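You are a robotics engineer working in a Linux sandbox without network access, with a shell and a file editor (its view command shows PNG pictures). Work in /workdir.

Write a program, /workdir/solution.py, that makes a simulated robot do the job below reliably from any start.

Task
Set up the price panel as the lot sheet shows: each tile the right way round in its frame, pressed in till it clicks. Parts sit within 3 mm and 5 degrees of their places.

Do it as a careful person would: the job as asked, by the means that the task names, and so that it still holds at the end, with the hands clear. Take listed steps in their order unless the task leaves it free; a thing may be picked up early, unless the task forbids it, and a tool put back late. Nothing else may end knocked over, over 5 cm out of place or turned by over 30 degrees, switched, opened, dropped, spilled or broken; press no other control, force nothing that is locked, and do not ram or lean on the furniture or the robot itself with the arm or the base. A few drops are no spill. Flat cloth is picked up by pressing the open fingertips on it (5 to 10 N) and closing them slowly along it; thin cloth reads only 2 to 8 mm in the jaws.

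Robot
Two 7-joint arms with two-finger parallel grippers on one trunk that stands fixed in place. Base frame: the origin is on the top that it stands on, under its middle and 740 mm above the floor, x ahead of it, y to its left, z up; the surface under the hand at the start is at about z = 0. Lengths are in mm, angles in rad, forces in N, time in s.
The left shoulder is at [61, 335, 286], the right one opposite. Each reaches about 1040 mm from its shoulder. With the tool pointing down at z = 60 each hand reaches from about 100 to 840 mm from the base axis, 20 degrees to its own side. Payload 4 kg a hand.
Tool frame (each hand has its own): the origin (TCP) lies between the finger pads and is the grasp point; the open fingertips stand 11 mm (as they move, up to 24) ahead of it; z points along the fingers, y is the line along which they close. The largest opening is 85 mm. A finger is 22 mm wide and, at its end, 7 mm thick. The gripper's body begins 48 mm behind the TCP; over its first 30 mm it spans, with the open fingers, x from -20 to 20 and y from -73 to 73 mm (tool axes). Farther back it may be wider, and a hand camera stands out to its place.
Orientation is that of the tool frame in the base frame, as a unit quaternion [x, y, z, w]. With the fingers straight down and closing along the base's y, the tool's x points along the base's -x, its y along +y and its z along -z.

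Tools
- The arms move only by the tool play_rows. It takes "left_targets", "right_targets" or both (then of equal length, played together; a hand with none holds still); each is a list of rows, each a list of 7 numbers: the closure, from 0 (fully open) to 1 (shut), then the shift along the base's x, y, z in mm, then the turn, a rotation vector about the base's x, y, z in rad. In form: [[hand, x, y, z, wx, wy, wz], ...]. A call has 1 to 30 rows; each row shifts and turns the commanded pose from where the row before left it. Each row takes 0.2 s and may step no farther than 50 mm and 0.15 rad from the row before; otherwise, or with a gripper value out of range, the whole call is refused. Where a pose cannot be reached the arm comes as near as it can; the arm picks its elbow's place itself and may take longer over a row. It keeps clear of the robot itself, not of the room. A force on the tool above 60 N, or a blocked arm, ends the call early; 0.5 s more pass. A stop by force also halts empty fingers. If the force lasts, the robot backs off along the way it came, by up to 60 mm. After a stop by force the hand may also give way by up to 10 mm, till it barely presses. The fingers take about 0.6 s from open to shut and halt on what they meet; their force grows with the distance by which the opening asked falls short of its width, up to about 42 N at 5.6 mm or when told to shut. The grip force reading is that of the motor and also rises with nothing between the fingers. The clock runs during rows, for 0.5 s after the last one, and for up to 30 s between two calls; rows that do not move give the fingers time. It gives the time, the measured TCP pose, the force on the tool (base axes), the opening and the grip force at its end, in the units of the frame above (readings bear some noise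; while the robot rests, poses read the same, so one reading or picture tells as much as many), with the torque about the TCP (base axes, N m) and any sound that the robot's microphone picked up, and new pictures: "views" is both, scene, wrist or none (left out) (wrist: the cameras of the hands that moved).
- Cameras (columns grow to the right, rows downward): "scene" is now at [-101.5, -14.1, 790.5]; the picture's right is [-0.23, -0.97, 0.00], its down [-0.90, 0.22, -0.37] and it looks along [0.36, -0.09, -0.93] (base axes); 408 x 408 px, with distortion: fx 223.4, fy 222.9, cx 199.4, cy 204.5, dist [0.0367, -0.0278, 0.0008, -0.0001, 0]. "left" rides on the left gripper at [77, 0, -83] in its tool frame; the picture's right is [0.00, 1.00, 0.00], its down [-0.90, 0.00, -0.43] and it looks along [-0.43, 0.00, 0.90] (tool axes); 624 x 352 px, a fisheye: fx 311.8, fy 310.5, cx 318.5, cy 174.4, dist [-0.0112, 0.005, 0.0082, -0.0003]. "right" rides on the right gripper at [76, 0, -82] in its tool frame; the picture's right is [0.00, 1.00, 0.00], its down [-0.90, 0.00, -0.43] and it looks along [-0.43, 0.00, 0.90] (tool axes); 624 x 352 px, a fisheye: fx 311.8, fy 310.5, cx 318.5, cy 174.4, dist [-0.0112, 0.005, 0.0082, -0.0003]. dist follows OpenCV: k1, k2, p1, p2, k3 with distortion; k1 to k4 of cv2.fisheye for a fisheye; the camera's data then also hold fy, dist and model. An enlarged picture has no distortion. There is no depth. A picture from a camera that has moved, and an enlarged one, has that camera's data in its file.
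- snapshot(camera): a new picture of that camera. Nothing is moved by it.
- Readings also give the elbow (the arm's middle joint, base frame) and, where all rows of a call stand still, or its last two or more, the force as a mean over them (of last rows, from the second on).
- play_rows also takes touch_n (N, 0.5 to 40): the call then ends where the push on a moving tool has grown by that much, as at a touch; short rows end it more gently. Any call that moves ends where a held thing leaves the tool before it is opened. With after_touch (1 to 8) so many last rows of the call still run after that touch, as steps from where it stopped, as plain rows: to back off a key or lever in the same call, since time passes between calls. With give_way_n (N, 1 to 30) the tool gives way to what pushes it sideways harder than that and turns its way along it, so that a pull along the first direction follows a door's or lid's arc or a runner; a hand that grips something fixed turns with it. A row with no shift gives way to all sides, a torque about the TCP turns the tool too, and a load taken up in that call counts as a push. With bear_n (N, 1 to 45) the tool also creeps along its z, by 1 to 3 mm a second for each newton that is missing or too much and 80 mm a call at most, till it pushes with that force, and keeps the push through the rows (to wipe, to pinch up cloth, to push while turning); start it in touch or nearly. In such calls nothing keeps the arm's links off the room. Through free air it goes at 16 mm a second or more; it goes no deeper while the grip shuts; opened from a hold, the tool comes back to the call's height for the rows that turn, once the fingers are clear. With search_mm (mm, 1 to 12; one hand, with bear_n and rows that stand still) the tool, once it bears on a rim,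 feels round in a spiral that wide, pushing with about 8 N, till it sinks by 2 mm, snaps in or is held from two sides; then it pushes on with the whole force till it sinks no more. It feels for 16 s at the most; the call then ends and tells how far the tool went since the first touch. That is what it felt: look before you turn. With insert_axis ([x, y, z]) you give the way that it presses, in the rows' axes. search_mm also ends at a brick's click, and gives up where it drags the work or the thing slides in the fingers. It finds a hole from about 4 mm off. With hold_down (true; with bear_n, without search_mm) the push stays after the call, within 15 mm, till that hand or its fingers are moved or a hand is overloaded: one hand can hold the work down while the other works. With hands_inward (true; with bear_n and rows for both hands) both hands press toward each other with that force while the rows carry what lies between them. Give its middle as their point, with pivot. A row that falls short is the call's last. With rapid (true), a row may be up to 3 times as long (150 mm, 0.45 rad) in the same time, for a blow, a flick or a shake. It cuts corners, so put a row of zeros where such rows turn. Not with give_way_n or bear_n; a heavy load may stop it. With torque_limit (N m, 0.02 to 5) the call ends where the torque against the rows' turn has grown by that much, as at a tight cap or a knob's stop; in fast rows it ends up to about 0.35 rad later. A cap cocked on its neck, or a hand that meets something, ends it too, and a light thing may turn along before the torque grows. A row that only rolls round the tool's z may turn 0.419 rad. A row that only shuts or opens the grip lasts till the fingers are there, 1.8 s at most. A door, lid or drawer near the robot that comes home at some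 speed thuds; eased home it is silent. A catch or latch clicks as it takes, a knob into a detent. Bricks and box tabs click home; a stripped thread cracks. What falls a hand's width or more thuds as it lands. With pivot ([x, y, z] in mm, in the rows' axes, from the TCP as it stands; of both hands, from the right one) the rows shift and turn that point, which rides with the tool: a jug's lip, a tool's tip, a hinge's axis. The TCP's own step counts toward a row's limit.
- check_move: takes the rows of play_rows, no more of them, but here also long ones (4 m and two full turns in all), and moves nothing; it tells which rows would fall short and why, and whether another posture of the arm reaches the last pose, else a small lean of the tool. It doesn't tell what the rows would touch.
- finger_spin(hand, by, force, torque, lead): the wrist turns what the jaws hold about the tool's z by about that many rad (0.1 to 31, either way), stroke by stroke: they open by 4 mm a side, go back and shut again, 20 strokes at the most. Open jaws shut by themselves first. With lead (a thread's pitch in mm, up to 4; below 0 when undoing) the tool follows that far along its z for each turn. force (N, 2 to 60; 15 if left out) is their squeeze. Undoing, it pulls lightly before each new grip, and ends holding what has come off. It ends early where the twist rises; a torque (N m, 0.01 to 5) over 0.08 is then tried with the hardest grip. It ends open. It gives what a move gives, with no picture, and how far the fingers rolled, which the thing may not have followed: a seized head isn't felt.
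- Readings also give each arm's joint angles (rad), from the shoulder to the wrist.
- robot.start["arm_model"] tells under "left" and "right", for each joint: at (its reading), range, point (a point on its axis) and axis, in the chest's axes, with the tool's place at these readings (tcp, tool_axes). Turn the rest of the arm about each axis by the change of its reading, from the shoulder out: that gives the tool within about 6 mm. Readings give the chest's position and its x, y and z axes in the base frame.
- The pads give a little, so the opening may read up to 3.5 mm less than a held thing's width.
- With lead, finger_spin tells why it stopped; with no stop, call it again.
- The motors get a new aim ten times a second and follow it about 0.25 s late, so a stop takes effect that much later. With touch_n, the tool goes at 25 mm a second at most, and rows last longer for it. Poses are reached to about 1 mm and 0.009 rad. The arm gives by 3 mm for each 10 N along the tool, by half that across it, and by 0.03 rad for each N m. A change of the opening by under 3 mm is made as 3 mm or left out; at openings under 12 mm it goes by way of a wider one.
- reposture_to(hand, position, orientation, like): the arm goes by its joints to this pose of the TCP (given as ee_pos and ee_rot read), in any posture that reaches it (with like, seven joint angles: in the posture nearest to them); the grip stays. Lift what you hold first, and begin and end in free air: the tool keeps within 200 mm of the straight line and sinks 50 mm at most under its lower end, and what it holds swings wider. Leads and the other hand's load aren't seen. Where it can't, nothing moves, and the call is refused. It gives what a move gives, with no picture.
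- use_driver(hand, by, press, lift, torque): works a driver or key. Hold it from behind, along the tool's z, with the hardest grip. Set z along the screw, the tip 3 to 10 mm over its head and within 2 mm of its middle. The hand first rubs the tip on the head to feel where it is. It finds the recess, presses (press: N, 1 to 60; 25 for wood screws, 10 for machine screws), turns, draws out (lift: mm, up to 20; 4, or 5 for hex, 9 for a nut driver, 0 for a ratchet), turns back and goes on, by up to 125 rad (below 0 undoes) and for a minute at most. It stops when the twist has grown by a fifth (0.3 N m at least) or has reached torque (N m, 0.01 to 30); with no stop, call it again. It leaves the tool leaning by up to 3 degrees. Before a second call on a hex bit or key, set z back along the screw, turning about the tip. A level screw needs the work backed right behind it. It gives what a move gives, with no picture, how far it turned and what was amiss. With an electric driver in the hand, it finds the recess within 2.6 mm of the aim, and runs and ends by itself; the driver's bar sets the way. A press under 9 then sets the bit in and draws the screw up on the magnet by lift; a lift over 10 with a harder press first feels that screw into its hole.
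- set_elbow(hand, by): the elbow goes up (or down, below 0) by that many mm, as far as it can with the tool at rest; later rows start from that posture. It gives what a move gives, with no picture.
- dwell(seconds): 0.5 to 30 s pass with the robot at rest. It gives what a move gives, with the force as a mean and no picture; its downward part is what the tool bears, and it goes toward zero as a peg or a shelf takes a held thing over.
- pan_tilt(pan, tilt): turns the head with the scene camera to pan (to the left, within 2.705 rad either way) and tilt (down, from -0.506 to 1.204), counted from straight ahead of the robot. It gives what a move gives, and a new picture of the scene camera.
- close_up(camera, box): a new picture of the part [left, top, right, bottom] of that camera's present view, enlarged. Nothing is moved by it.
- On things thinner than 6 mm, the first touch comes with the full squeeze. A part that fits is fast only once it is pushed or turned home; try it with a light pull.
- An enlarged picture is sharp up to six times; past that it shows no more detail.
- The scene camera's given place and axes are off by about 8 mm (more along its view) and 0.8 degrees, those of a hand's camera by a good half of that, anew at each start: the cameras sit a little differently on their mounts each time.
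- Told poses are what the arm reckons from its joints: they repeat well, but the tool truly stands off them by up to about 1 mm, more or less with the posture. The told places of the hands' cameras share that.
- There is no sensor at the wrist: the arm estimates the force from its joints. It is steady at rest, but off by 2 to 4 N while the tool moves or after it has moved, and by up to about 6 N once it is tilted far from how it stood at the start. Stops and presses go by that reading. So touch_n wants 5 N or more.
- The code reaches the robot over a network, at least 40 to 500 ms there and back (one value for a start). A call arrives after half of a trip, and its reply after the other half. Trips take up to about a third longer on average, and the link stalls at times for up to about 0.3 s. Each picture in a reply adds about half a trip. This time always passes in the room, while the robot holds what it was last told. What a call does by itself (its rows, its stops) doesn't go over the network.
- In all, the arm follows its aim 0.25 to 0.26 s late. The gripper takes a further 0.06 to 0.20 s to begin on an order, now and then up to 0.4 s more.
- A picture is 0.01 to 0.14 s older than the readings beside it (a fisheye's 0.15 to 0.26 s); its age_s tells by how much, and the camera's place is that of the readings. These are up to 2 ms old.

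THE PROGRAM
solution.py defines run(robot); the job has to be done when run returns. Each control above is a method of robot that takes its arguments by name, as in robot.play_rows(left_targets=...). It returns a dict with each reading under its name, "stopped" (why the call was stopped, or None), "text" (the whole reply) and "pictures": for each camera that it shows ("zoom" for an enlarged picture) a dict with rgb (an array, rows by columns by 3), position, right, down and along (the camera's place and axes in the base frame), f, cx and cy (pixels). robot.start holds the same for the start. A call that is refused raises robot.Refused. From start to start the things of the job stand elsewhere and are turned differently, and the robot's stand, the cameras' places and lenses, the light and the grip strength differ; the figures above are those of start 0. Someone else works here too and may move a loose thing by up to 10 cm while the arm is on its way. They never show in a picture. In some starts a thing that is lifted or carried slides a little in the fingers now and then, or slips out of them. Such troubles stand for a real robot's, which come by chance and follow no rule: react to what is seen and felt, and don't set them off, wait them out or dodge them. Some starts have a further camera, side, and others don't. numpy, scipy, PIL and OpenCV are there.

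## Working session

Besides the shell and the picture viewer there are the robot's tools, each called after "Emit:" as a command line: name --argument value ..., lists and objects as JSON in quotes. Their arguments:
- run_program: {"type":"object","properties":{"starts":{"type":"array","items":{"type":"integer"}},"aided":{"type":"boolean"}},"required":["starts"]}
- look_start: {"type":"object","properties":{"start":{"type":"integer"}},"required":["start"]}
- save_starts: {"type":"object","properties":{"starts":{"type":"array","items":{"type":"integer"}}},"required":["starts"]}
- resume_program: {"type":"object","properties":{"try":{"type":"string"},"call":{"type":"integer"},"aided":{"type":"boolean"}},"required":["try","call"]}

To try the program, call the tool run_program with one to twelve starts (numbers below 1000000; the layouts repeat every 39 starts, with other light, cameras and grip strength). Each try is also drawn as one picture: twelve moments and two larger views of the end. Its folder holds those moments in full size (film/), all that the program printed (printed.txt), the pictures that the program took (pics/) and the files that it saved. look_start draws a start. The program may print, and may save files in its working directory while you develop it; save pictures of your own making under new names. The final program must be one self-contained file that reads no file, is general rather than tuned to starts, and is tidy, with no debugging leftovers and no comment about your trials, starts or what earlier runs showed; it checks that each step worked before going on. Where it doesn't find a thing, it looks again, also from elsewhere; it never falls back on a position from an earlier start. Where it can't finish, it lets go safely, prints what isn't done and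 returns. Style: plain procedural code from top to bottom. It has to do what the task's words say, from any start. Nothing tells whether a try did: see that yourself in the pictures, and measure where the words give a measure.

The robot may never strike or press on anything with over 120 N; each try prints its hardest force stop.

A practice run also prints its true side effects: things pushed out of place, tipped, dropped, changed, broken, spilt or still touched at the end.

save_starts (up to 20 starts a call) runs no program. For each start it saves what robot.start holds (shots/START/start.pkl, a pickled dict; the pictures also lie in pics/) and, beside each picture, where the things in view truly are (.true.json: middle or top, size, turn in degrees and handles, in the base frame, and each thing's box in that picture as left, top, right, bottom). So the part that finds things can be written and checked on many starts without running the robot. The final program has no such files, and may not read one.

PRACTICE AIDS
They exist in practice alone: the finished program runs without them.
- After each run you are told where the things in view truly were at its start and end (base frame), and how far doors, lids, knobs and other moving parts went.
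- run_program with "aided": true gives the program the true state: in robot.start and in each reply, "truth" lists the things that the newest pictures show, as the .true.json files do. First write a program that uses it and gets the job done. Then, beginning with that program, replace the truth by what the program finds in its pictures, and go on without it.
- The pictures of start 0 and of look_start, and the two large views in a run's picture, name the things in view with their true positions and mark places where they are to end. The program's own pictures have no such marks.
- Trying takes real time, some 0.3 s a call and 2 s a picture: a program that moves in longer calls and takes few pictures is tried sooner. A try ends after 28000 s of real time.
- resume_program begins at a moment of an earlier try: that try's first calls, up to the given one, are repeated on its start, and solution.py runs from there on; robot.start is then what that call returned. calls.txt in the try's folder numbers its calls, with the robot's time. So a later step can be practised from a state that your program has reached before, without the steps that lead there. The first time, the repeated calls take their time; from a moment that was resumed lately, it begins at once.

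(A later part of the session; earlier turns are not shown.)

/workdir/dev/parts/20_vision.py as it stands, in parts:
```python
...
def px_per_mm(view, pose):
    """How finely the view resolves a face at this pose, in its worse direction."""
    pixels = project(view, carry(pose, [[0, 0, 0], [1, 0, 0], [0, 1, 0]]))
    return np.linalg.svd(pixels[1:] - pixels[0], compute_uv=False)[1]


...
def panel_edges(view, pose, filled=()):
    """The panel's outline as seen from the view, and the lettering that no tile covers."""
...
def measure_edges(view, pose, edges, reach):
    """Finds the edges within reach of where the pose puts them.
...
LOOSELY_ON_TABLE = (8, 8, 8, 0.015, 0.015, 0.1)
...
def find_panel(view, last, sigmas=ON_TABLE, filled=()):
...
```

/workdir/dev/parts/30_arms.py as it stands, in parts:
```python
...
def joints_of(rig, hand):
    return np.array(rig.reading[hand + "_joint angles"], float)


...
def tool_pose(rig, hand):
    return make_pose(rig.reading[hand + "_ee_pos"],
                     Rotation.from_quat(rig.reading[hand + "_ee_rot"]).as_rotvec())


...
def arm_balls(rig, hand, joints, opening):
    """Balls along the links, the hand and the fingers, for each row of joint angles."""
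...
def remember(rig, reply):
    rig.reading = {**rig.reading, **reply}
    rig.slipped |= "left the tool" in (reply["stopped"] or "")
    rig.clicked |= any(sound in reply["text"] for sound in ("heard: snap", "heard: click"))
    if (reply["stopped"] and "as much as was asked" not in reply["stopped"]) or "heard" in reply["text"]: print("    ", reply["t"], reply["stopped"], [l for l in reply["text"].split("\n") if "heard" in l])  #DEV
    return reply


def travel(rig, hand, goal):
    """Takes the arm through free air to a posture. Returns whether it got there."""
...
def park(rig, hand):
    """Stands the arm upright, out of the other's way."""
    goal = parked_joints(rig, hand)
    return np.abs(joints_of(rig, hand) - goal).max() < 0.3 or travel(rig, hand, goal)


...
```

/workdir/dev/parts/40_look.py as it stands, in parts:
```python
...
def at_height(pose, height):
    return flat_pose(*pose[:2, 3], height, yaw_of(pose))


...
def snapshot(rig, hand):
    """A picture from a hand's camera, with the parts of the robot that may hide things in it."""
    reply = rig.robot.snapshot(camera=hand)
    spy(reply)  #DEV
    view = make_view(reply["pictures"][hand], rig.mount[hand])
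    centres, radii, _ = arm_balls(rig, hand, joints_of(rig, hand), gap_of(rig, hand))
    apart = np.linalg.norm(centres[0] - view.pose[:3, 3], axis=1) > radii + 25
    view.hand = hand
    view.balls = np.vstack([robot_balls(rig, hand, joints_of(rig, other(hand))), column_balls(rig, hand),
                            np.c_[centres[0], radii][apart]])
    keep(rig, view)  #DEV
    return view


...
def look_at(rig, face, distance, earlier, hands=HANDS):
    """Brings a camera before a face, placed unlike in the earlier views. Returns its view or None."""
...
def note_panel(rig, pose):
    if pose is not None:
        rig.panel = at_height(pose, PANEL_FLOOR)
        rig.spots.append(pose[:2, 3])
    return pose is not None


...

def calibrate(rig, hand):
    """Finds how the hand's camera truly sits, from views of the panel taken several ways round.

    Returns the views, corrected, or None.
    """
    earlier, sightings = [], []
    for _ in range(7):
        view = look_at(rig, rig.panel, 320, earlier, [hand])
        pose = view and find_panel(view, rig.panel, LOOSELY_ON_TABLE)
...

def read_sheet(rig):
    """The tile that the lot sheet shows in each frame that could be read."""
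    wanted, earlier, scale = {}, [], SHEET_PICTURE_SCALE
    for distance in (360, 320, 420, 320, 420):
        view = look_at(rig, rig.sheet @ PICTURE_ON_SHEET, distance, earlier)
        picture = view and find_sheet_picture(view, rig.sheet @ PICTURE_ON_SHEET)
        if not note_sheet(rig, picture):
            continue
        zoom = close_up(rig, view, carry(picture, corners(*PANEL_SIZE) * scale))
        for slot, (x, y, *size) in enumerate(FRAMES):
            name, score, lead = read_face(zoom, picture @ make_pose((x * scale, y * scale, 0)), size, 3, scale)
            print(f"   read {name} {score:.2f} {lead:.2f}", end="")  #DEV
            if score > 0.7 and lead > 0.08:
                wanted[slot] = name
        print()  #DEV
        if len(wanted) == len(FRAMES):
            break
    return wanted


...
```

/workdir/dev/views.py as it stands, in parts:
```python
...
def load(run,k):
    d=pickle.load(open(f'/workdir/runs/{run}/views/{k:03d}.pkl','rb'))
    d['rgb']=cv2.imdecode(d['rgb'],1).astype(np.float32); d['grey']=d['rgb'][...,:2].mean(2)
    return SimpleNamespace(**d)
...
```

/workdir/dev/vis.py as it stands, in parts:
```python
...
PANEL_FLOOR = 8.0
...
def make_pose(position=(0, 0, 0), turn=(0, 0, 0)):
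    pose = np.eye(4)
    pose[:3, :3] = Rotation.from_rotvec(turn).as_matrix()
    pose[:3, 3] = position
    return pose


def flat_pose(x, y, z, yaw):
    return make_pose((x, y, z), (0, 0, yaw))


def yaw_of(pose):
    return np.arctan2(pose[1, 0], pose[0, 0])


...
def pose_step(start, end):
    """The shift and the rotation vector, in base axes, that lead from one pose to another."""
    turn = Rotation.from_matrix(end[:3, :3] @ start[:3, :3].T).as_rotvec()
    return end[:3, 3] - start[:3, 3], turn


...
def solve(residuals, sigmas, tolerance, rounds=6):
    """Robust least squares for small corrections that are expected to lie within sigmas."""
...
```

```bash
cd /workdir && cat dev/parts/60* dev/parts/80*; cat dev/views.py dev/build.sh
```

```text
# ---------------------------------------------------------------- handling a tile

def lose_track(rig, name, pose):
    """Marks a tile as having to be looked for again, round this pose."""
    rig.tiles[name] = SimpleNamespace(name=name, pose=pose, sure=None)


def holds(rig, hand, span):
    return not rig.slipped and span - 5 < gap_of(rig, hand) < span + 2


def take_hold(rig, hand, name, in_hand):
    """Records where the tile sits in the tool's frame."""
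    rig.in_hand[hand] = in_hand
    rig.load[hand] = carry(in_hand, corners(*TILES[name][:2]) - [0, 0, TILE_THICKNESS])


def let_go(rig, hand, name, span):
    """Opens the fingers round a tile that rests on something, and raises the hand clear of it."""
    pose = tool_pose(rig, hand) @ rig.in_hand[hand]
    if holds(rig, hand, span):
        rig.tiles[name] = SimpleNamespace(name=name, pose=pose, sure=True)
        set_opening(rig, hand, span + 8)
    else:
        print(f"{name} has slipped out of the fingers")
        lose_track(rig, name, pose)
    rig.in_hand[hand], rig.load[hand] = None, np.zeros((0, 3))
    lift(rig, hand, 24)


def pick_up(rig, name, plan):
    """Looks at the tile from close by, grips it and lifts it. Returns whether the hand holds it."""
    hand, grip, expected = plan.hand, plan.grip, rig.tiles[name].pose
    if not go_to(rig, hand, plan.joints):
        return False
    set_opening(rig, hand, grip.span + 10)
    view = snapshot(rig, hand)
    note_tiles(rig, view)
    tile = locate_tile(rig, view, name, expected, 14, (-0.1, 0, 0.1))
    if tile is None or not tile.sure:
        print("  not there", tile and tile.score)  #DEV
        lose_track(rig, name, rig.tiles[name].pose if name in rig.tiles else expected)
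        return False
    note_tile(rig, tile)
    shift, turn = pose_step(expected, tile.pose)
    tool = tile.pose @ grip.pose
    print(f"  seen {tile.score:.2f} off {shift.round(1)} {np.degrees(turn).round(1)} room {finger_gap(rig, name, tool[None], grip.span, grip.span + 10)[0]:.1f}", true_error(rig, name, tile.pose))  #DEV
    if (np.linalg.norm(shift) > 8 or np.linalg.norm(turn) > 0.12
            or finger_gap(rig, name, tool[None], grip.span, grip.span + 10)[0] < -1.5):
        return False
    reached = settle(rig, hand, shifted(tool, (0, 0, 12)))
    if reached:
        glide(rig, hand, tool, 4.0, touch_n=10)
        reached = tool_pose(rig, hand)[2, 3] < tool[2, 3] + 2
    if reached:
        rig.slipped = False
        set_opening(rig, hand, 0)
    print(f"  grip {reached} gap {gap_of(rig, hand)} at {pose_step(tool, tool_pose(rig, hand))[0].round(1)}")  #DEV
    if not reached or not holds(rig, hand, grip.span):
        set_opening(rig, hand, grip.span + 10)
        lift(rig, hand, LOOK_HEIGHT)
        lose_track(rig, name, tile.pose)
        return False
    take_hold(rig, hand, name, np.linalg.inv(tool_pose(rig, hand)) @ tile.pose)
    lift(rig, hand, max(20, CARRY_HEIGHT - tile.pose[2, 3]))
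    if not holds(rig, hand, grip.span):
        let_go(rig, hand, name, grip.span)
    return rig.in_hand[hand] is not None


def carry_over(rig, hand, span, goal):
    """Takes the held tile to just above a pose. Returns whether it is there and still held."""
    joints, cost = postures(rig, hand, [goal @ np.linalg.inv(rig.in_hand[hand])], span + 8, CARRY_HEIGHT - goal[2, 3])
    return cost[0] < np.inf and travel(rig, hand, joints[0]) and holds(rig, hand, span)


def lay_down(rig, hand, name, span, goals):
    """Lays the held tile on the first of these poses that it gets to, or else where it is."""
    arrived = any(holds(rig, hand, span) and carry_over(rig, hand, span, goal) for goal in goals)
    if holds(rig, hand, span):
        touch_down(rig, hand, (tool_pose(rig, hand) @ rig.in_hand[hand])[2, 3] - TILE_THICKNESS + 1.5)
    let_go(rig, hand, name, span)
    pose = rig.tiles[name].pose
    print("  laid", arrived, pose[:3, 3].round(1))  #DEV
    if arrived and pose[2, 3] < TILE_THICKNESS + 4:
        rig.tiles[name].pose = at_height(pose, TILE_THICKNESS)
    else:
        lose_track(rig, name, pose)
    lift(rig, hand, 20)


def measure_held(rig, view, name):
    """Measures how the tile sits in the fingers now. Returns whether it could."""
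    tool = tool_pose(rig, view.hand)
    guess = tool @ rig.in_hand[view.hand]
    zoom = close_up(rig, view, carry(guess, corners(*TILES[name][:2])), 12)
    keep(rig, zoom)  #DEV
    fits = []
    for pitch in (0, 0.1, -0.1, 0.2, -0.2, 0.35, -0.35):
        start = match(zoom, guess @ make_pose(turn=(0, pitch, 0)), template(name), 12)[1]
        pose, points = fit_pose(zoom, start, print_edges(name), (3, 3, 3, 0.02, 0.1, 0.03))
        fits.append((len(points), pose))
        if len(points) > 400:
            break
    count, pose = max(fits, key=lambda fit: fit[0])
    print(f"  held {count}/{len(fits)}", *[v.round(2) for v in pose_step(np.eye(4), np.linalg.inv(guess) @ pose)], true_error(rig, name, pose))  #DEV
    if count > 220:
        take_hold(rig, view.hand, name, np.linalg.inv(tool) @ pose)
    return count > 220


def set_in(rig, hand, name, span, slot):
    """Sets the held tile into its frame and lets go. Returns False if it has not let go."""
    for _ in range(3):
        if not carry_over(rig, hand, span, frame_pose(rig.panel, slot)):
            return False
        view = snapshot(rig, hand)
        if not measure_held(rig, view, name):
            return False
        panel = fit_panel(view, rig.panel, (4, 4, 3, 0.01, 0.01, 0.02), filled_frames(rig), (5, 2.5, 1.5, 1))
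        print("  panel", panel is not None and [v.round(3) for v in pose_step(rig.panel, panel)], panel is not None and true_error(rig, "price panel", panel))  #DEV
        if not note_panel(rig, panel):
            return False
        frame = at_height(frame_pose(panel, slot), frame_pose(panel, slot)[2, 3])
        shift, turn = pose_step(tool_pose(rig, hand) @ rig.in_hand[hand], frame)
        if np.linalg.norm(shift[:2]) > 6 or np.linalg.norm(turn) > 0.1:
            continue
        if not settle(rig, hand, shifted(frame, (0, 0, 7)) @ np.linalg.inv(rig.in_hand[hand]), 0.4):
            return False
        touched = touch_down(rig, hand, 10)
        proud = (tool_pose(rig, hand) @ rig.in_hand[hand])[2, 3] - frame[2, 3]
        print(f"  set in: touched {touched} proud {proud:.1f}")  #DEV
        if proud < 5 or not holds(rig, hand, span):
            let_go(rig, hand, name, span)
            return True
        lift(rig, hand, CARRY_HEIGHT - SEATED_TOP)
    return False


def lies_in_frame(rig, name, slot):
    shift, turn = pose_step(frame_pose(rig.panel, slot), rig.tiles[name].pose)
    return np.linalg.norm(shift[:2]) < 2.5 and shift[2] < 5 and abs(turn[2]) < 0.06


def press_home(rig, name, slot):
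    """Presses the tile with the closed fingertips. Returns whether it clicked in."""
    x, y, _ = frame_pose(rig.panel, slot)[:3, 3]
    choices = []
    for hand in HANDS:
        yaws = yaw_of(tool_pose(rig, hand) @ HAND_DOWN) + np.arange(12) * np.pi / 6
        tools = [flat_pose(x, y, SEATED_TOP + tip_length(0), yaw) @ HAND_DOWN for yaw in yaws]
        joints, costs = postures(rig, hand, tools, 0, 16)
        choices.append((costs.min() + 2 * (hand != rig.active), hand, joints[costs.argmin()]))
    cost, hand, joints = min(choices, key=lambda choice: choice[0])
    set_opening(rig, hand, 0)
    if cost == np.inf or not go_to(rig, hand, joints):
        return False
    if touch_down(rig, hand, 19):
        print(f"  top {tool_pose(rig, hand)[2, 3] - tip_length(0):.1f}", end="")  #DEV
        for force, rows in ((30, 8), (45, 10)):
            play(rig, hand, [np.zeros(6)] * rows, bear_n=force)
            print(f"  bear {force}: top {tool_pose(rig, hand)[2, 3] - tip_length(0):.1f} F {rig.reading[hand + '_ft_force']}")  #DEV
            if rig.clicked:
                break
    lift(rig, hand, 35)
    return rig.clicked


def drag(rig, name):
    """Slides a tile that no grip fits to a handier place, with the closed fingertips on its face."""
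    pose, (width, _, _) = rig.tiles[name].pose, TILES[name]
    outline, choices = footprint(name, pose), []
    least = min(5, things_gap(rig, outline, name) - 0.5)
    for bearing in np.arange(16) * np.pi / 8:
        pull = 70 * np.array([np.cos(bearing), np.sin(bearing), 0])
        way = outline + np.linspace(0.1, 1, 10)[:, None, None] * pull
        room = np.minimum(things_gap(rig, way, name), sheet_gap(rig, way).min(1))
        if room.min() < least:
            continue
        spot = carry(pose, [[np.sign(pull @ pose[:3, 0]) * (width / 2 - 15), 0, 0]])[0]
        leans = [(yaw, tilt) for yaw in np.arange(16) * np.pi / 8 for tilt in (0, 0.5, 0.8, 1.0, 1.1)]
        tools = np.array([flat_pose(*spot, yaw) @ tool_over(0, 0, tilt, 0) for yaw, tilt in leans])
        gain = np.linalg.norm(spot + pull - rig.panel[:3, 3]) / 30 - min(room[-1], 20) / 10
        for hand in HANDS:
            joints, costs = postures(rig, hand, tools, 0, 25)
            costs += postures(rig, hand, shifted(tools, pull), 0)[1] + 2 * np.array(leans)[:, 1] + gain
            choices.append((costs.min(), hand, joints[costs.argmin()], pull))
    cost, hand, joints, pull = min(choices, key=lambda choice: choice[0], default=(np.inf, None, None, None))
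    print("  drag", cost, hand, pull)  #DEV
    if cost < np.inf and go_to(rig, hand, joints):
        set_opening(rig, hand, 0)
        if touch_down(rig, hand, 28):
            lift(rig, hand, -2)
            print("  force", rig.reading[hand + "_ft_force"], tool_pose(rig, hand)[:3, 3])  #DEV
            glide(rig, hand, shifted(tool_pose(rig, hand), pull), 6.0)
            print("  force", rig.reading[hand + "_ft_force"], tool_pose(rig, hand)[:3, 3])  #DEV
            pose = shifted(pose, pull)
        lift(rig, hand, 50)
    lose_track(rig, name, pose)


def seat_tile(rig, name, slot):
    """Works on one tile till it has clicked into its frame. Returns whether it has."""
    rig.clicked, may_press = False, True
    for _ in range(8):
        if not is_known(rig, name):
            find_tile_again(rig, name)
            if not is_known(rig, name):
                return False
            print("  found", rig.tiles[name].pose[:3, 3].round(1), rig.tiles[name].pose[:3, 2].round(2), true_error(rig, name, rig.tiles[name].pose))  #DEV
        origin = rig.tiles[name].pose
        if lies_in_frame(rig, name, slot) and may_press:
            if press_home(rig, name, slot):
                del rig.tiles[name]
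                rig.seated[slot] = name
                return True
            may_press = False
            lose_track(rig, name, origin)
            continue
        plan = plan_move(rig, name, slot)
        print(f"{name} t={rig.reading['t']} at {origin[:3, 3].round()}", plan and (plan.hand, plan.grip.span, plan.grip.tilt, round(plan.total, 1), plan.goal is not None and plan.goal[:2, 3].round()))  #DEV
        if plan is None:
            drag(rig, name)
        elif pick_up(rig, name, plan):
            hand, span, may_press = plan.hand, plan.grip.span, True
            if plan.goal is not None:
                lay_down(rig, hand, name, span, [plan.goal, origin])
            elif not set_in(rig, hand, name, span, slot):
                spots = [origin[:3, 3]] if origin[2, 3] < TILE_THICKNESS + 2 else []
                spots += list(free_spots(rig, name)[:3])
                lay_down(rig, hand, name, span, [flat_pose(x, y, TILE_THICKNESS, yaw_of(origin)) for x, y, _ in spots])
                if is_known(rig, name):
                    find_panel_again(rig)
    return False


# ---------------------------------------------------------------- the job

def easiest(rig, wanted, slots):
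    def effort(slot):
        name = wanted[slot]
        plan = is_known(rig, name) and plan_direct(rig, name, slot, ways_to_pick(rig, name, rig.tiles[name].pose))
        return plan.total if plan else np.inf

    return min(slots, key=effort)


def check_panel(rig):
    """Looks whether each tile that was pressed in sits in its frame, and strikes off the others."""
    doubtful, earlier = dict(rig.seated), []
    for _ in range(3):
        view = doubtful and look_at(rig, rig.panel, 300, earlier)
        if not view or not sees_panel(rig, view):
            continue
        for slot, name in list(doubtful.items()):
            frame = frame_pose(rig.panel, slot)
            tile = fit_tile(view, name, frame)
            print(f"   {name}:", tile and (round(tile.score, 2), pose_step(frame, tile.pose)[0][:2].round(1).tolist()), end="")  #DEV
            if tile and tile.name == name and np.linalg.norm(pose_step(frame, tile.pose)[0]) < 2.5:
                del doubtful[slot]
        print()  #DEV
    for slot, name in doubtful.items():
        del rig.seated[slot]
        lose_track(rig, name, frame_pose(rig.panel, slot))


def set_up_panel(rig):
    """Does the job. Returns a list of what is not done."""
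    if not find_panel_and_sheet(rig):
        return ["nothing is set up: the panel or the lot sheet was not found"]
    views = []
    for hand in HANDS:
        taken = calibrate(rig, hand)
        if taken is None:
            return [f"nothing is set up: the {hand} camera could not be calibrated on the panel"]
        views += taken
    wanted = read_sheet(rig)
    print("The sheet shows:", ", ".join(wanted[slot] for slot in sorted(wanted)))
    search_table(rig, wanted.values(), views)
    print("panel", true_error(rig, "price panel", rig.panel), "sheet", true_error(rig, "lot sheet", rig.sheet))  #DEV
    for name, tile in rig.tiles.items(): print("  ", name, tile.pose[:2, 3].round(), round(tile.score, 2), tile.sure, true_error(rig, name, tile.pose))  #DEV
    for _ in range(3):
        waiting = [slot for slot in wanted if slot not in rig.seated]
        if not waiting:
            break
        while waiting:
            slot = easiest(rig, wanted, waiting)
            waiting.remove(slot)
            seat_tile(rig, wanted[slot], slot)
        check_panel(rig)
    return [f"{wanted[slot]} is not in its frame" if slot in wanted else f"frame {slot + 1} could not be read on the sheet"
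            for slot in range(len(FRAMES)) if slot not in rig.seated]


def run(robot):
    rig = make_rig(robot)
    undone = set_up_panel(rig)
    print("Not done: " + "; ".join(undone) if undone else "All tiles are pressed into their frames.")
    print("t", rig.reading["t"])  #DEV
import pickle, os  #DEV
np.set_printoptions(suppress=True, linewidth=200, legacy='1.25')  #DEV
def keep(rig, view):  #DEV
    rig.kept = getattr(rig, "kept", 0) + 1  #DEV
    os.makedirs("views", exist_ok=True)  #DEV
    d = {**vars(view), "rgb": view.rgb.astype(np.uint8), "grey": None, "t": rig.reading["t"], "panel": rig.panel, "sheet": rig.sheet, "seated": dict(rig.seated), "in_hand": dict(rig.in_hand), "tools": {h: tool_pose(rig, h) for h in HANDS}, "tiles": {n: t.pose for n, t in rig.tiles.items()}}  #DEV
    d["rgb"] = cv2.imencode(".png", d["rgb"])[1]  #DEV
    pickle.dump(d, open(f"views/{rig.kept:03d}.pkl", "wb"))  #DEV
    print(f"[v{rig.kept}]", end="")  #DEV
TRUE_NAMES = {'hake tile':'MERLUZA','sea bass tile':'LUBINA','grade tile':'EXTRA','northern zone tile':'FAO 27','central zone tile':'FAO 34','wild caught tile':'SALVAJE','line caught tile':'ANZUELO','fresh tile':'FRESCO','number one tile':'1','number two tile':'2','number three tile':'3','number five tile':'5','number seven tile':'7','number nine tile':'9','unit tile':'EUR/kg'}  #DEV
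TRUTH = {}  #DEV
def spy(reply):  #DEV
    for t in reply.get("truth") or []: TRUTH[TRUE_NAMES.get(t["name"], t["name"])] = t  #DEV
    return reply  #DEV
def true_error(rig, name, pose):  #DEV
    t = TRUTH.get(name)  #DEV
    if t is None or "centre" not in t: return ""  #DEV
    e = pose[:3, 3] - t["centre"] - np.array([0, 0, (5 if t['centre'][2] == 6 else 5.5) if name in TILES else 2 if "panel" in name else -133])  #DEV
    return f"ERR {e.round(1).tolist()} {(np.degrees(yaw_of(pose)) - t['yaw'] + 180) % 360 - 180:.1f} tilt {t.get('tilt')}"  #DEV
import sys,pickle; sys.path.insert(0,'/workdir/dev')
from vis import *
np.set_printoptions(precision=3,suppress=True,linewidth=170)
def load(run,k):
    d=pickle.load(open(f'/workdir/runs/{run}/views/{k:03d}.pkl','rb'))
    d['rgb']=cv2.imdecode(d['rgb'],1).astype(np.float32); d['grey']=d['rgb'][...,:2].mean(2)
    return SimpleNamespace(**d)
def save(v,path,scale=2):
    cv2.imwrite(path,cv2.resize(v.rgb[...,::-1].clip(0,255).astype(np.uint8),None,fx=scale,fy=scale,interpolation=cv2.INTER_CUBIC))
def sheet(run,ks,path,cols=3):
    ims=[]
    for k in ks:
        v=load(run,k); im=v.rgb[...,::-1].astype(np.uint8)
        if im.shape[0]!=352:
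            s=min(352/im.shape[0],624/im.shape[1]); r=cv2.resize(im,None,fx=s,fy=s,interpolation=cv2.INTER_AREA); im=np.zeros((352,624,3),np.uint8); im[:r.shape[0],:r.shape[1]]=r
        im=im.copy(); cv2.putText(im,f'{k} t={v.t}',(5,20),0,.6,(0,0,255),2); ims.append(im)
    while len(ims)%cols: ims.append(ims[0]*0)
    cv2.imwrite(path,np.vstack([np.hstack(ims[i:i+cols]) for i in range(0,len(ims),cols)]))
if __name__=='__main__':
    sheet(sys.argv[1],[int(a) for a in sys.argv[2:]],'/tmp/sheet.png',3 if len(sys.argv)>6 else 2)
#!/bin/bash
# usage: [FINAL=1] build.sh out part...   (joins parts with two blank lines; FINAL strips #DEV lines)
cd /workdir; out=$1; shift
python3 - "$out" "$@" <<'P'
import sys,os
s='\n\n\n'.join(open(f).read().strip('\n') for f in sys.argv[2:])+'\n'
if os.environ.get('FINAL'):
    s=''.join(l for l in s.splitlines(True) if not l.rstrip().endswith('#DEV')).replace('Refused as refusal:','Refused:')
open(sys.argv[1],'w').write(s)
P
```

```bash
cd /workdir && for s in 0 10 27 8; do echo == $s; cat runs/010_start$s/printed.txt; done; python dev/views.py 010_start27 6 7 8 9 10 11
```

```text
== 0
[v1]    path right 2
  look left at [ 302. -179.    8.] cost 1.3 t=12.3
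[v2]  look left at [ 299. -176.    8.] cost 1.9 t=16.4
[v3]  look left at [ 296. -178.    8.] cost 2.1 t=22.7
[v4]  mount left [-0.046  1.358 -2.353  0.007 -0.003 -0.004 -1.546 -1.554  0.003  0.041] [0.36, 0.46, 0.54]
    path right 2
  look right at [ 298. -177.    8.] cost 1.4 t=36.4
[v5]  look right at [ 297. -177.    8.] cost 2.1 t=42.9
[v6]  look right at [ 289. -178.    8.] cost 2.0 t=49.5
[v7]  mount right [  1.758  -0.014 -13.686  -0.004  -0.006   0.003  -5.371  -5.178  -0.      0.253] [0.51, 0.49, 0.65]
  look right at [ 302. -183.    8.] cost 3.0 t=61.8
[v8]  mount right [  0.655   1.051 -13.764  -0.001  -0.003   0.003   7.911   0.463  -0.004   0.249] [0.47, 0.68, 0.56]
  look right at [ 295. -170.    8.] cost 2.8 t=67.2
[v9]  mount right [  0.398   1.088 -13.721   0.001  -0.003   0.008  -7.792   0.471  -0.003   0.277] [0.64, 0.61, 0.56]
  look right at [ 296. -186.    8.] cost 4.5 t=72.7
[v10]  mount right [  0.347   1.899 -14.13    0.002  -0.004   0.011  -8.598   8.204  -0.008   0.268] [0.52, 0.59, 0.62]
  look right at [ 289. -187.    8.] cost 6.0 t=82.0
[v11]  mount right [  0.815   2.292 -14.251   0.003  -0.004   0.01    0.419  -8.965  -0.011   0.266] [0.56, 0.59, 0.89]
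Not done: nothing is set up: the right camera could not be calibrated on the panel
t 82.0
== 10
[v1][v2]  look left at [400.  62.   8.] cost 1.4 t=12.1
[v3]  look left at [402.  63.   8.] cost 1.8 t=16.0
[v4]  look left at [402.  69.   8.] cost 2.3 t=22.5
[v5]  mount left [ 1.906 -2.131 -1.426  0.     0.006 -0.008 -2.443  2.364  0.006  0.201] [0.43, 0.48, 0.57]
  look right at [399.  67.   8.] cost 1.2 t=32.7
[v6]  look right at [397.  63.   8.] cost 2.1 t=36.2
[v7]  look right at [395.  71.   8.] cost 2.2 t=43.4
[v8]  mount right [ 2.9    3.481 -1.89  -0.     0.005  0.008  3.015  0.955 -0.004  0.181] [0.44, 0.64, 0.55]
  look right at [400.  71.   8.] cost 2.7 t=51.9
[v9]  mount right [ 2.231  3.472 -2.065 -0.002  0.006  0.011 -2.915 -4.982 -0.004  0.19 ] [0.57, 0.46, 0.62]
  look right at [405.  64.   8.] cost 4.2 t=59.4
[v10]  mount right [ 1.64   2.123 -2.248 -0.006  0.008  0.009  4.574 -1.634 -0.002  0.209] [0.45, 0.63, 0.4]
  look right at [402.  72.   8.] cost 4.0 t=65.7
[v11]  mount right [ 1.7    2.404 -2.409 -0.005  0.008  0.012 -0.774  0.992 -0.002  0.21 ] [0.65, 0.41, 0.76]
  look right at [399.  66.   8.] cost 4.5 t=73.8
[v12]  mount right [ 1.471  2.249 -2.725 -0.005  0.009  0.012 -1.933 -0.535 -0.003  0.229] [0.38, 0.71, 0.64]
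Not done: nothing is set up: the right camera could not be calibrated on the panel
t 73.8
== 27
[v1][v2][v3][v4]    path right 2
  look left at [251.   9.   8.] cost 1.4 t=30.6
[v5]  look left at [246.  12.   8.] cost 1.9 t=35.8
[v6]  look left at [251.  19.   8.] cost 2.4 t=43.7
[v7]  mount left [-0.266 -3.381 10.528  0.004 -0.002 -0.    -4.014  3.676 -0.004  0.09 ] [0.78, 0.71, 1.0]
  look left at [243.  14.   8.] cost 3.1 t=53.0
[v8]  mount left [-0.029 -3.086 10.805  0.005 -0.001 -0.006  6.862  2.826  0.007  0.146] [0.55, 0.6, 2.91]
    path left 2
  look left at [250.  22.   8.] cost 3.8 t=62.5
[v9]  mount left [-3.179 -1.338 10.654  0.01   0.003 -0.004 -5.741  0.868  0.007  0.167] [2.23, 0.8, 0.53]
  look left at [244.  10.   8.] cost 4.0 t=76.0
[v10]  mount left [-2.058 -0.756 10.027  0.011  0.    -0.005  1.118 -5.654  0.002  0.122] [0.61, 0.73, 1.08]
  look left at [253.  11.   8.] cost 4.5 t=85.8
[v11]  mount left [-1.079 -3.925 10.579  0.005 -0.003  0.004 -1.097 -3.434 -0.001  0.099] [0.68, 0.52, 0.54]
Not done: nothing is set up: the left camera could not be calibrated on the panel
t 85.8
== 8
[v1]    path right 2
    off posture right [0.   0.   0.   0.4  0.   1.5  2.45] [-0.3   0.01 -0.31  0.39  0.01  1.5   2.45]
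  look left at [ 274. -112.    8.] cost 1.3 t=14.0
[v2]    off posture right [0.   0.   0.   0.4  0.   1.5  2.45] [-0.3   0.01 -0.31  0.39  0.01  1.5   2.45]
  look left at [ 274. -110.    8.] cost 1.9 t=21.4
[v3]    off posture right [0.   0.   0.   0.4  0.   1.5  2.45] [-0.3   0.01 -0.31  0.39  0.01  1.5   2.45]
  look left at [ 276. -109.    8.] cost 2.2 t=30.9
[v4]  mount left [-1.259  1.744  4.849  0.007  0.002 -0.006  2.091  1.528  0.007  0.246] [0.45, 0.53, 0.63]
    off posture right [0.   0.   0.   0.4  0.   1.5  2.45] [-0.3   0.01 -0.31  0.39  0.01  1.5   2.45]
  look left at [ 273. -108.    8.] cost 2.6 t=42.4
[v5]  mount left [-1.013  1.351  4.639  0.006  0.001 -0.003 -1.596  2.434  0.     0.245] [0.55, 0.64, 0.63]
    off posture right [0.   0.   0.   0.4  0.   1.5  2.45] [-0.3   0.01 -0.31  0.39  0.01  1.5   2.45]
  look left at [ 272. -112.    8.] cost 3.9 t=48.6
[v6]  mount left [ 0.334 -1.039  4.41  -0.001 -0.003 -0.    -0.676 -2.887 -0.002  0.228] [0.64, 0.62, 0.65]
    off posture right [0.   0.   0.   0.4  0.   1.5  2.45] [-0.3   0.01 -0.31  0.39  0.01  1.5   2.45]
  look left at [ 277. -111.    8.] cost 4.3 t=55.9
[v7]  mount left [-0.259 -0.43   3.877  0.001  0.001 -0.004  2.592 -0.432  0.002  0.273] [0.63, 0.61, 0.65]
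    off posture right [0.   0.   0.   0.4  0.   1.5  2.45] [-0.3   0.01 -0.31  0.39  0.01  1.5   2.45]
  look left at [ 275. -108.    8.] cost 5.4 t=66.8
[v8]  mount left [-0.225 -0.247  3.81   0.001  0.    -0.003 -1.569 -1.11   0.004  0.231] [0.61, 0.67, 0.57]
Not done: nothing is set up: the left camera could not be calibrated on the panel
t 66.8
```

View /tmp/sheet.png

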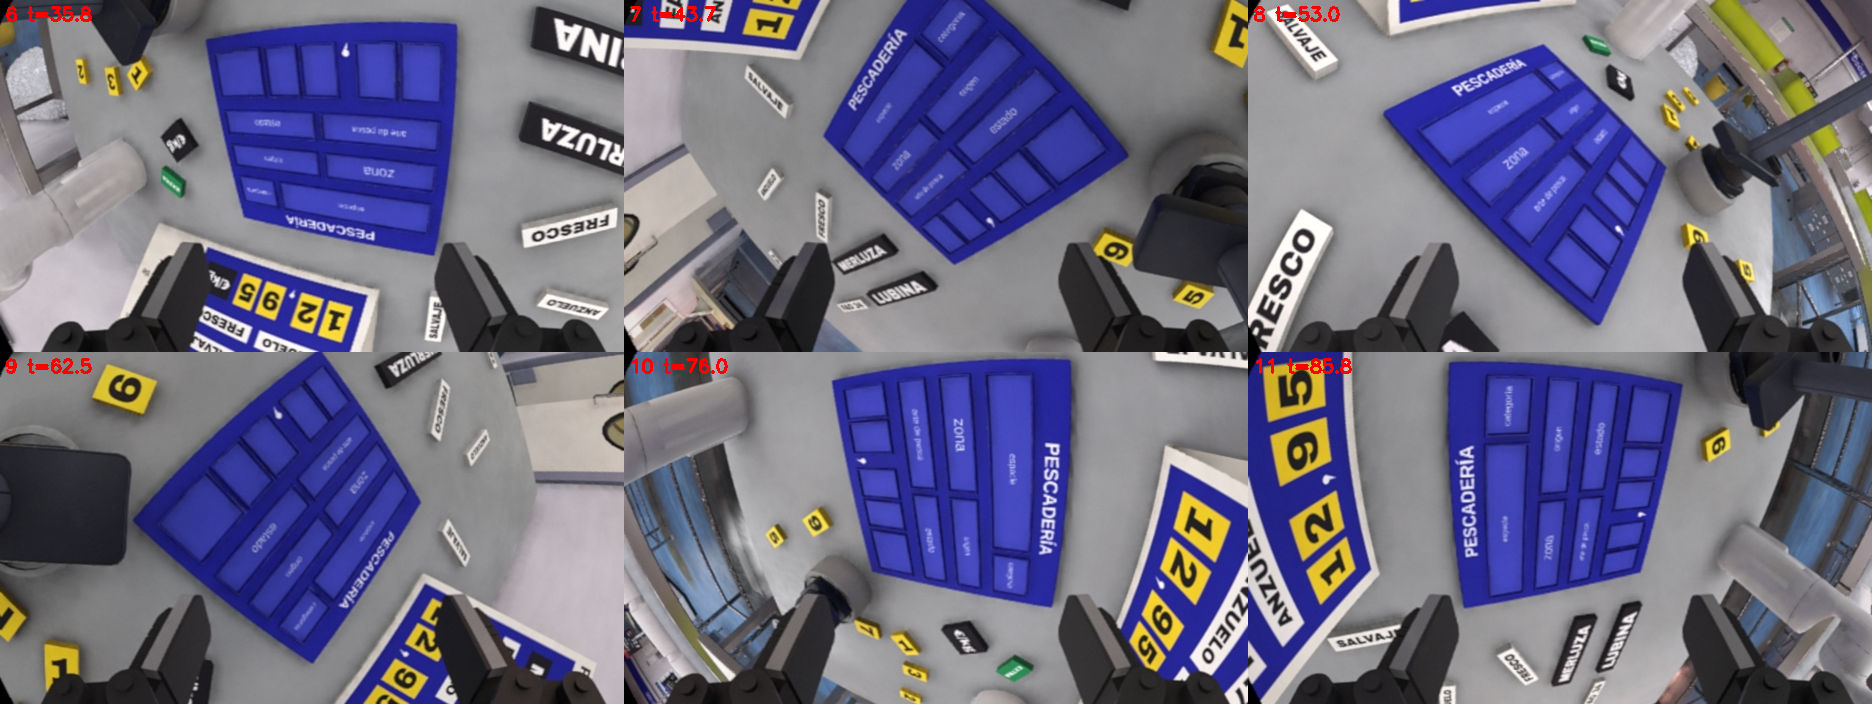

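```bash
cd /workdir && cat > /tmp/cal.py <<'E'
import sys; sys.path.insert(0,'/workdir/dev')
from views import *
import itertools,time
def fit_mount(views, poses):
    """poses: panel pose as found in each view"""
    panel=at_height(poses[-1],PANEL_FLOOR)
    def corrected(view,x): return SimpleNamespace(**{**vars(view), "pose": view.pose @ make_pose(x[:3], x[3:6])})
    placed=lambda x: panel @ flat_pose(x[6], x[7], 0, x[8])
    pairs=list(zip(views,poses))
    for reach in (3.0,2.5,2.0):
        gauges=[measure_edges(v,p,panel_edges(v,p),max(reach,1.8/px_per_mm(v,p)))[0] for v,p in pairs]
        def misfits(x): return [g(corrected(v,x),placed(x))-x[9] for v,g in zip(views,gauges)]
        x,_=solve(lambda x: np.concatenate(misfits(x)), (8, 8, 12, 0.02, 0.02, 0.02, 20, 20, 0.1, 0.3), 0.1, 8)
        pairs=[(corrected(v,x),placed(x)) for v in views]
    return x,placed(x),[round(float(np.percentile(np.abs(m),70)),2) for m in misfits(x)],[len(m) for m in misfits(x)]
for run,ks in (('010_start27',range(5,12)),('010_start0',range(5,12)),('010_start8',range(2,9)),('010_start10',range(6,13))):
    V=[load(run,k) for k in ks]
    P=[find_panel(v,v.panel,LOOSELY_ON_TABLE) for v in V]
    print(run,[None if p is None else p[:3,3].round(1).tolist() for p in P])
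    for idx in [(0,1,2),(1,2,3),(2,3,4),(3,4,5),(4,5,6),(0,1,2,3),tuple(range(7))]:
        t=time.time()
        x,p,m,n=fit_mount([V[i] for i in idx],[P[i] for i in idx])
        print(idx,x[:6].round(3),p[:2,3].round(1),round(np.degrees(yaw_of(p)),2),m,n,round(time.time()-t,1))
E
python /tmp/cal.py; grep -o '"name": "price panel"[^}]*' shots/{27,0,8,10}/*/*scene*true.json shots/{27,0,8,10}/*scene*true.json 2>/dev/null| head
```

```text
shots/27/pics/000_scene.true.json:"name": "price panel", "centre": [248.0, 13.0, 6.0], "size": [250.0, 236.0, 11.0], "yaw": -129.0, "tilt": 0, "foot_top_z": [0.0, 11.0], "box": [157, 186, 236, 255]
shots/0/pics/000_scene.true.json:"name": "price panel", "centre": [297.0, -178.0, 6.0], "size": [250.0, 236.0, 11.0], "yaw": -87.0, "tilt": 0, "foot_top_z": [0.0, 11.0], "box": [182, 147, 261, 214]
shots/8/pics/000_scene.true.json:"name": "price panel", "centre": [275.0, -110.0, 6.0], "size": [250.0, 236.0, 11.0], "yaw": -90.0, "tilt": 0, "foot_top_z": [0.0, 11.0], "box": [251, 226, 284, 250]
shots/10/pics/000_scene.true.json:"name": "price panel", "centre": [400.0, 68.0, 6.0], "size": [250.0, 236.0, 11.0], "yaw": -89.0, "tilt": 0, "foot_top_z": [0.0, 11.0], "box": [89, 209, 103, 214]Traceback (most recent call last):
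  File "/tmp/cal.py", line 18, in <module>
    P=[find_panel(v,v.panel,LOOSELY_ON_TABLE) for v in V]
       ~~~~~~~~~~^^^^^^^^^^^^^^^^^^^^^^^^^^^^
  File "/workdir/dev/vis.py", line 376, in find_panel
    border, outward = panel_edges(view, pose, filled)
                      ~~~~~~~~~~~^^^^^^^^^^^^^^^^^^^^
  File "/workdir/dev/vis.py", line 199, in panel_edges
    for x, y, width, height in filled:
        ^^^^^^^^^^^^^^^^^^^
TypeError: cannot unpack non-iterable int object
```

```bash
cd /workdir && dev/build.sh dev/vis.py dev/parts/[0-9]* && python /tmp/cal.py
```

```text
010_start27 [[245.8, 12.4, 19.3], [250.7, 19.2, 18.1], [243.3, 13.6, 18.5], [250.4, 22.0, 13.6], [244.4, 10.0, 18.8], [253.3, 11.0, 18.3], [250.4, 11.7, 20.1]]
(0, 1, 2) [-0.099 -3.349 10.511  0.004 -0.003 -0.   ] [248.6  14.5] -129.19 [0.81, 0.73, 0.81] [1481, 1577, 1462] 0.1
(1, 2, 3) [ 0.092 -3.578 10.88   0.004 -0.001 -0.004] [248.2  15. ] -128.96 [0.55, 0.44, 1.42] [1590, 1494, 1373] 0.1
(2, 3, 4) [-3.495 -0.718 10.653  0.012  0.004 -0.004] [248.6  13.9] -128.9 [1.67, 0.71, 0.54] [1343, 1508, 1553] 0.1
(3, 4, 5) [-2.179 -1.131 10.056  0.01   0.001 -0.003] [248.1  13.6] -128.97 [0.65, 0.81, 0.91] [1506, 1551, 1504] 0.1
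(4, 5, 6) [-1.035 -3.955 10.542  0.005 -0.003  0.003] [248.4  14.7] -129.36 [0.73, 0.5, 0.53] [1546, 1529, 1530] 0.2
(0, 1, 2, 3) [-2.41  -1.11  10.676  0.01   0.003 -0.003] [248.3  14.1] -129.0 [0.54, 0.69, 1.56, 1.11] [1504, 1573, 1396, 1500] 0.2
(0, 1, 2, 3, 4, 5, 6) [-0.965 -4.061 10.685  0.003 -0.001  0.002] [248.8  14.6] -129.27 [0.68, 1.2, 0.7, 1.42, 0.72, 0.73, 0.75] [1485, 1561, 1472, 1405, 1545, 1526, 1518] 0.4
010_start0 [[296.8, -177.2, -5.8], [288.6, -178.1, -4.0], [302.2, -182.6, -3.0], [295.4, -169.6, -3.3], [296.4, -186.1, -3.3], [288.9, -186.7, -0.9], [305.3, -177.2, -3.9]]
(0, 1, 2) [  1.87   -0.008 -13.709  -0.004  -0.006   0.001] [ 296.7 -177.5] -86.55 [0.49, 0.47, 0.66] [1492, 1343, 1502] 0.1
(1, 2, 3) [  0.488   1.041 -13.808  -0.001  -0.002   0.002] [ 296.3 -177.5] -86.6 [0.44, 0.71, 0.56] [1340, 1498, 1525] 0.1
(2, 3, 4) [  0.346   1.17  -13.722   0.001  -0.003   0.007] [ 296.4 -178.3] -86.97 [0.68, 0.61, 0.56] [1505, 1529, 1500] 0.2
(3, 4, 5) [  0.659   2.026 -14.152   0.003  -0.005   0.01 ] [ 296.6 -177.7] -87.05 [0.53, 0.54, 0.63] [1530, 1498, 1464] 0.2
(4, 5, 6) [  0.954   2.368 -14.21    0.003  -0.005   0.01 ] [ 296.4 -178.2] -87.08 [0.52, 0.62, 1.04] [1498, 1465, 1493] 0.2
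(0, 1, 2, 3) [  1.249   1.199 -13.728  -0.     -0.005   0.004] [ 296.5 -177.4] -86.73 [0.48, 0.47, 0.77, 0.53] [1495, 1339, 1504, 1522] 0.2
(0, 1, 2, 3, 4, 5, 6) [ -0.404   2.111 -14.096   0.002  -0.001   0.008] [ 296.4 -177.6] -86.91 [0.55, 0.6, 0.78, 0.55, 0.7, 0.62, 1.1] [1497, 1353, 1508, 1535, 1498, 1468, 1487] 0.4
010_start8 [[274.3, -109.6, 12.7], [275.7, -109.2, 11.8], [272.8, -108.3, 12.6], [272.0, -112.0, 11.5], [277.2, -111.0, 10.2], [274.5, -108.1, 10.4], [275.2, -112.3, 11.8]]
(0, 1, 2) [-1.188  1.509  4.829  0.006  0.002 -0.006] [ 274.3 -110.4] -89.69 [0.45, 0.54, 0.62] [1511, 1434, 1521] 0.1
(1, 2, 3) [-0.932  1.331  4.629  0.006  0.001 -0.004] [ 274.4 -110.4] -89.78 [0.54, 0.65, 0.64] [1433, 1521, 1491] 0.1
(2, 3, 4) [ 0.211 -0.402  4.428  0.001 -0.003 -0.001] [ 274.3 -110.3] -89.96 [0.65, 0.65, 0.58] [1518, 1490, 1361] 0.1
(3, 4, 5) [ 0.15   0.039  3.939  0.002 -0.001 -0.002] [ 274.1 -110.7] -89.83 [0.64, 0.51, 0.74] [1485, 1356, 1427] 0.1
(4, 5, 6) [-0.143  0.082  3.807  0.002 -0.    -0.003] [ 274.  -110.8] -89.79 [0.52, 0.77, 0.56] [1362, 1433, 1484] 0.1
(0, 1, 2, 3) [-0.778  1.268  4.695  0.005  0.    -0.003] [ 274.4 -110.4] -89.83 [0.45, 0.55, 0.64, 0.66] [1510, 1436, 1526, 1491] 0.2
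(0, 1, 2, 3, 4, 5, 6) [-0.097  0.176  4.246  0.002 -0.001 -0.003] [ 274.2 -110.4] -89.88 [0.5, 0.6, 0.68, 0.64, 0.58, 0.95, 0.56] [1518, 1423, 1517, 1482, 1368, 1430, 1489] 0.3
010_start10 [[397.4, 62.6, 6.3], [395.2, 70.7, 9.9], [399.5, 70.5, 2.6], [405.1, 64.4, 7.0], [401.6, 72.0, 3.8], [399.1, 66.4, 1.7], [400.9, 65.2, 1.4]]
(0, 1, 2) [ 2.869  3.372 -1.96  -0.     0.005  0.008] [400.6  67.5] -88.45 [0.44, 0.65, 0.52] [1500, 1450, 1452] 0.1
(1, 2, 3) [ 2.306  3.405 -2.056 -0.002  0.006  0.011] [400.   67.2] -88.55 [0.56, 0.47, 0.61] [1435, 1441, 1559] 0.1
(2, 3, 4) [ 1.526  2.146 -2.24  -0.006  0.008  0.008] [400.1  67.3] -88.41 [0.45, 0.62, 0.4] [1449, 1559, 1329] 0.1
(3, 4, 5) [ 2.096  2.77  -2.293 -0.004  0.007  0.012] [400.   67.2] -88.71 [0.64, 0.42, 0.87] [1550, 1328, 1419] 0.1
(4, 5, 6) [ 1.725  2.376 -2.713 -0.005  0.008  0.012] [400.3  67.2] -88.71 [0.39, 0.83, 0.65] [1327, 1423, 1464] 0.1
(0, 1, 2, 3) [ 3.162  3.679 -1.857 -0.     0.003  0.01 ] [400.3  67.2] -88.55 [0.6, 0.62, 0.5, 0.69] [1516, 1445, 1451, 1547] 0.2
(0, 1, 2, 3, 4, 5, 6) [ 2.004  2.752 -2.376 -0.003  0.007  0.01 ] [400.4  67.2] -88.58 [0.71, 0.67, 0.44, 0.74, 0.4, 0.89, 0.72] [1516, 1454, 1445, 1548, 1328, 1429, 1455] 0.4
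```

```bash
cd /workdir && python - <<'E'
import re
p='dev/parts/40_look.py'; s=open(p).read()
a=s.index('def calibrate(rig, hand):'); b=s.index('def read_sheet(rig):')
s=s[:a]+'''def fit_mount(sightings):
    """The correction of a camera's mount and the panel's pose that best explain (view, pose) pairs.

    Also gives the misfit in the worst of the views.
    """
    guess = at_height(sightings[-1][1], PANEL_FLOOR)
    gauges = [measure_edges(view, pose, panel_edges(view, pose), 3.0)[0] for view, pose in sightings]

    def poses(x):
        return make_pose(x[:3], x[3:6]), guess @ flat_pose(x[6], x[7], 0, x[8])

    def misfits(x):
        mount, panel = poses(x)
        return [distances(SimpleNamespace(**{**vars(view), "pose": view.pose @ mount}), panel) - x[9]
                for (view, _), distances in zip(sightings, gauges)]

    x, _ = solve(lambda x: np.concatenate(misfits(x)), (6, 6, 12, 0.012, 0.012, 0.012, 20, 20, 0.1, 0.3), 0.1, 10)
    print("  mount", x[:6].round(3), [round(np.percentile(np.abs(m), 70), 2) for m in misfits(x)])  #DEV
    return (*poses(x), max(np.percentile(np.abs(misfit), 70) for misfit in misfits(x)))


def calibrate(rig, hand):
    """Finds how the hand's camera truly sits, from views of the panel taken several ways round.

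    Returns the views, corrected, or None. Views that disagree, as after a move of the panel, are redone.
    """
    earlier, sightings = [], []
    for distance in 3 * (330, 300, 330, 200):
        view = look_at(rig, rig.panel, distance, earlier[-3:], [hand])
        pose = view and find_panel(view, rig.panel, LOOSELY_ON_TABLE)
        earlier += [view] if view else []
        if pose is None:
            continue
        sightings = sightings[-3:] + [(view, pose)]
        rig.panel = at_height(pose, PANEL_FLOOR)
        if len(sightings) < 4:
            continue
        mount, panel, misfit = fit_mount(sightings)
        if misfit < 2.0:
            rig.mount[hand] = mount
            note_panel(rig, panel)
            for view in earlier:
                view.pose = view.pose @ mount
            return earlier
    return None


'''+s[b:]
s=s.replace('''    reply = rig.robot.snapshot(camera=hand)
''','''    before = tool_pose(rig, hand)  #DEV
    remember(rig, rig.robot.dwell(seconds=0.5))
    if np.linalg.norm(pose_step(before, tool_pose(rig, hand))[0]) > 0.25: print("    settled by", pose_step(before, tool_pose(rig, hand))[0].round(2))  #DEV
    reply = rig.robot.snapshot(camera=hand)
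''')
open(p,'w').write(s)
p='dev/parts/30_arms.py'; s=open(p).read()
s=s.replace('''    return np.abs(joints_of(rig, hand) - goal).max() < 0.3 or travel(rig, hand, goal)
''','''    now, then = arm_balls(rig, hand, [joints_of(rig, hand), goal], 85)[0]
    return np.linalg.norm(now - then, axis=1).max() < 50 or travel(rig, hand, goal)
''')
open(p,'w').write(s)
E
dev/build.sh solution.py dev/parts/[0-9]* && dev/build.sh dev/vis.py dev/parts/[0-9]* && python -c "import ast;ast.parse(open('solution.py').read())"
```

```text
(no output)
```

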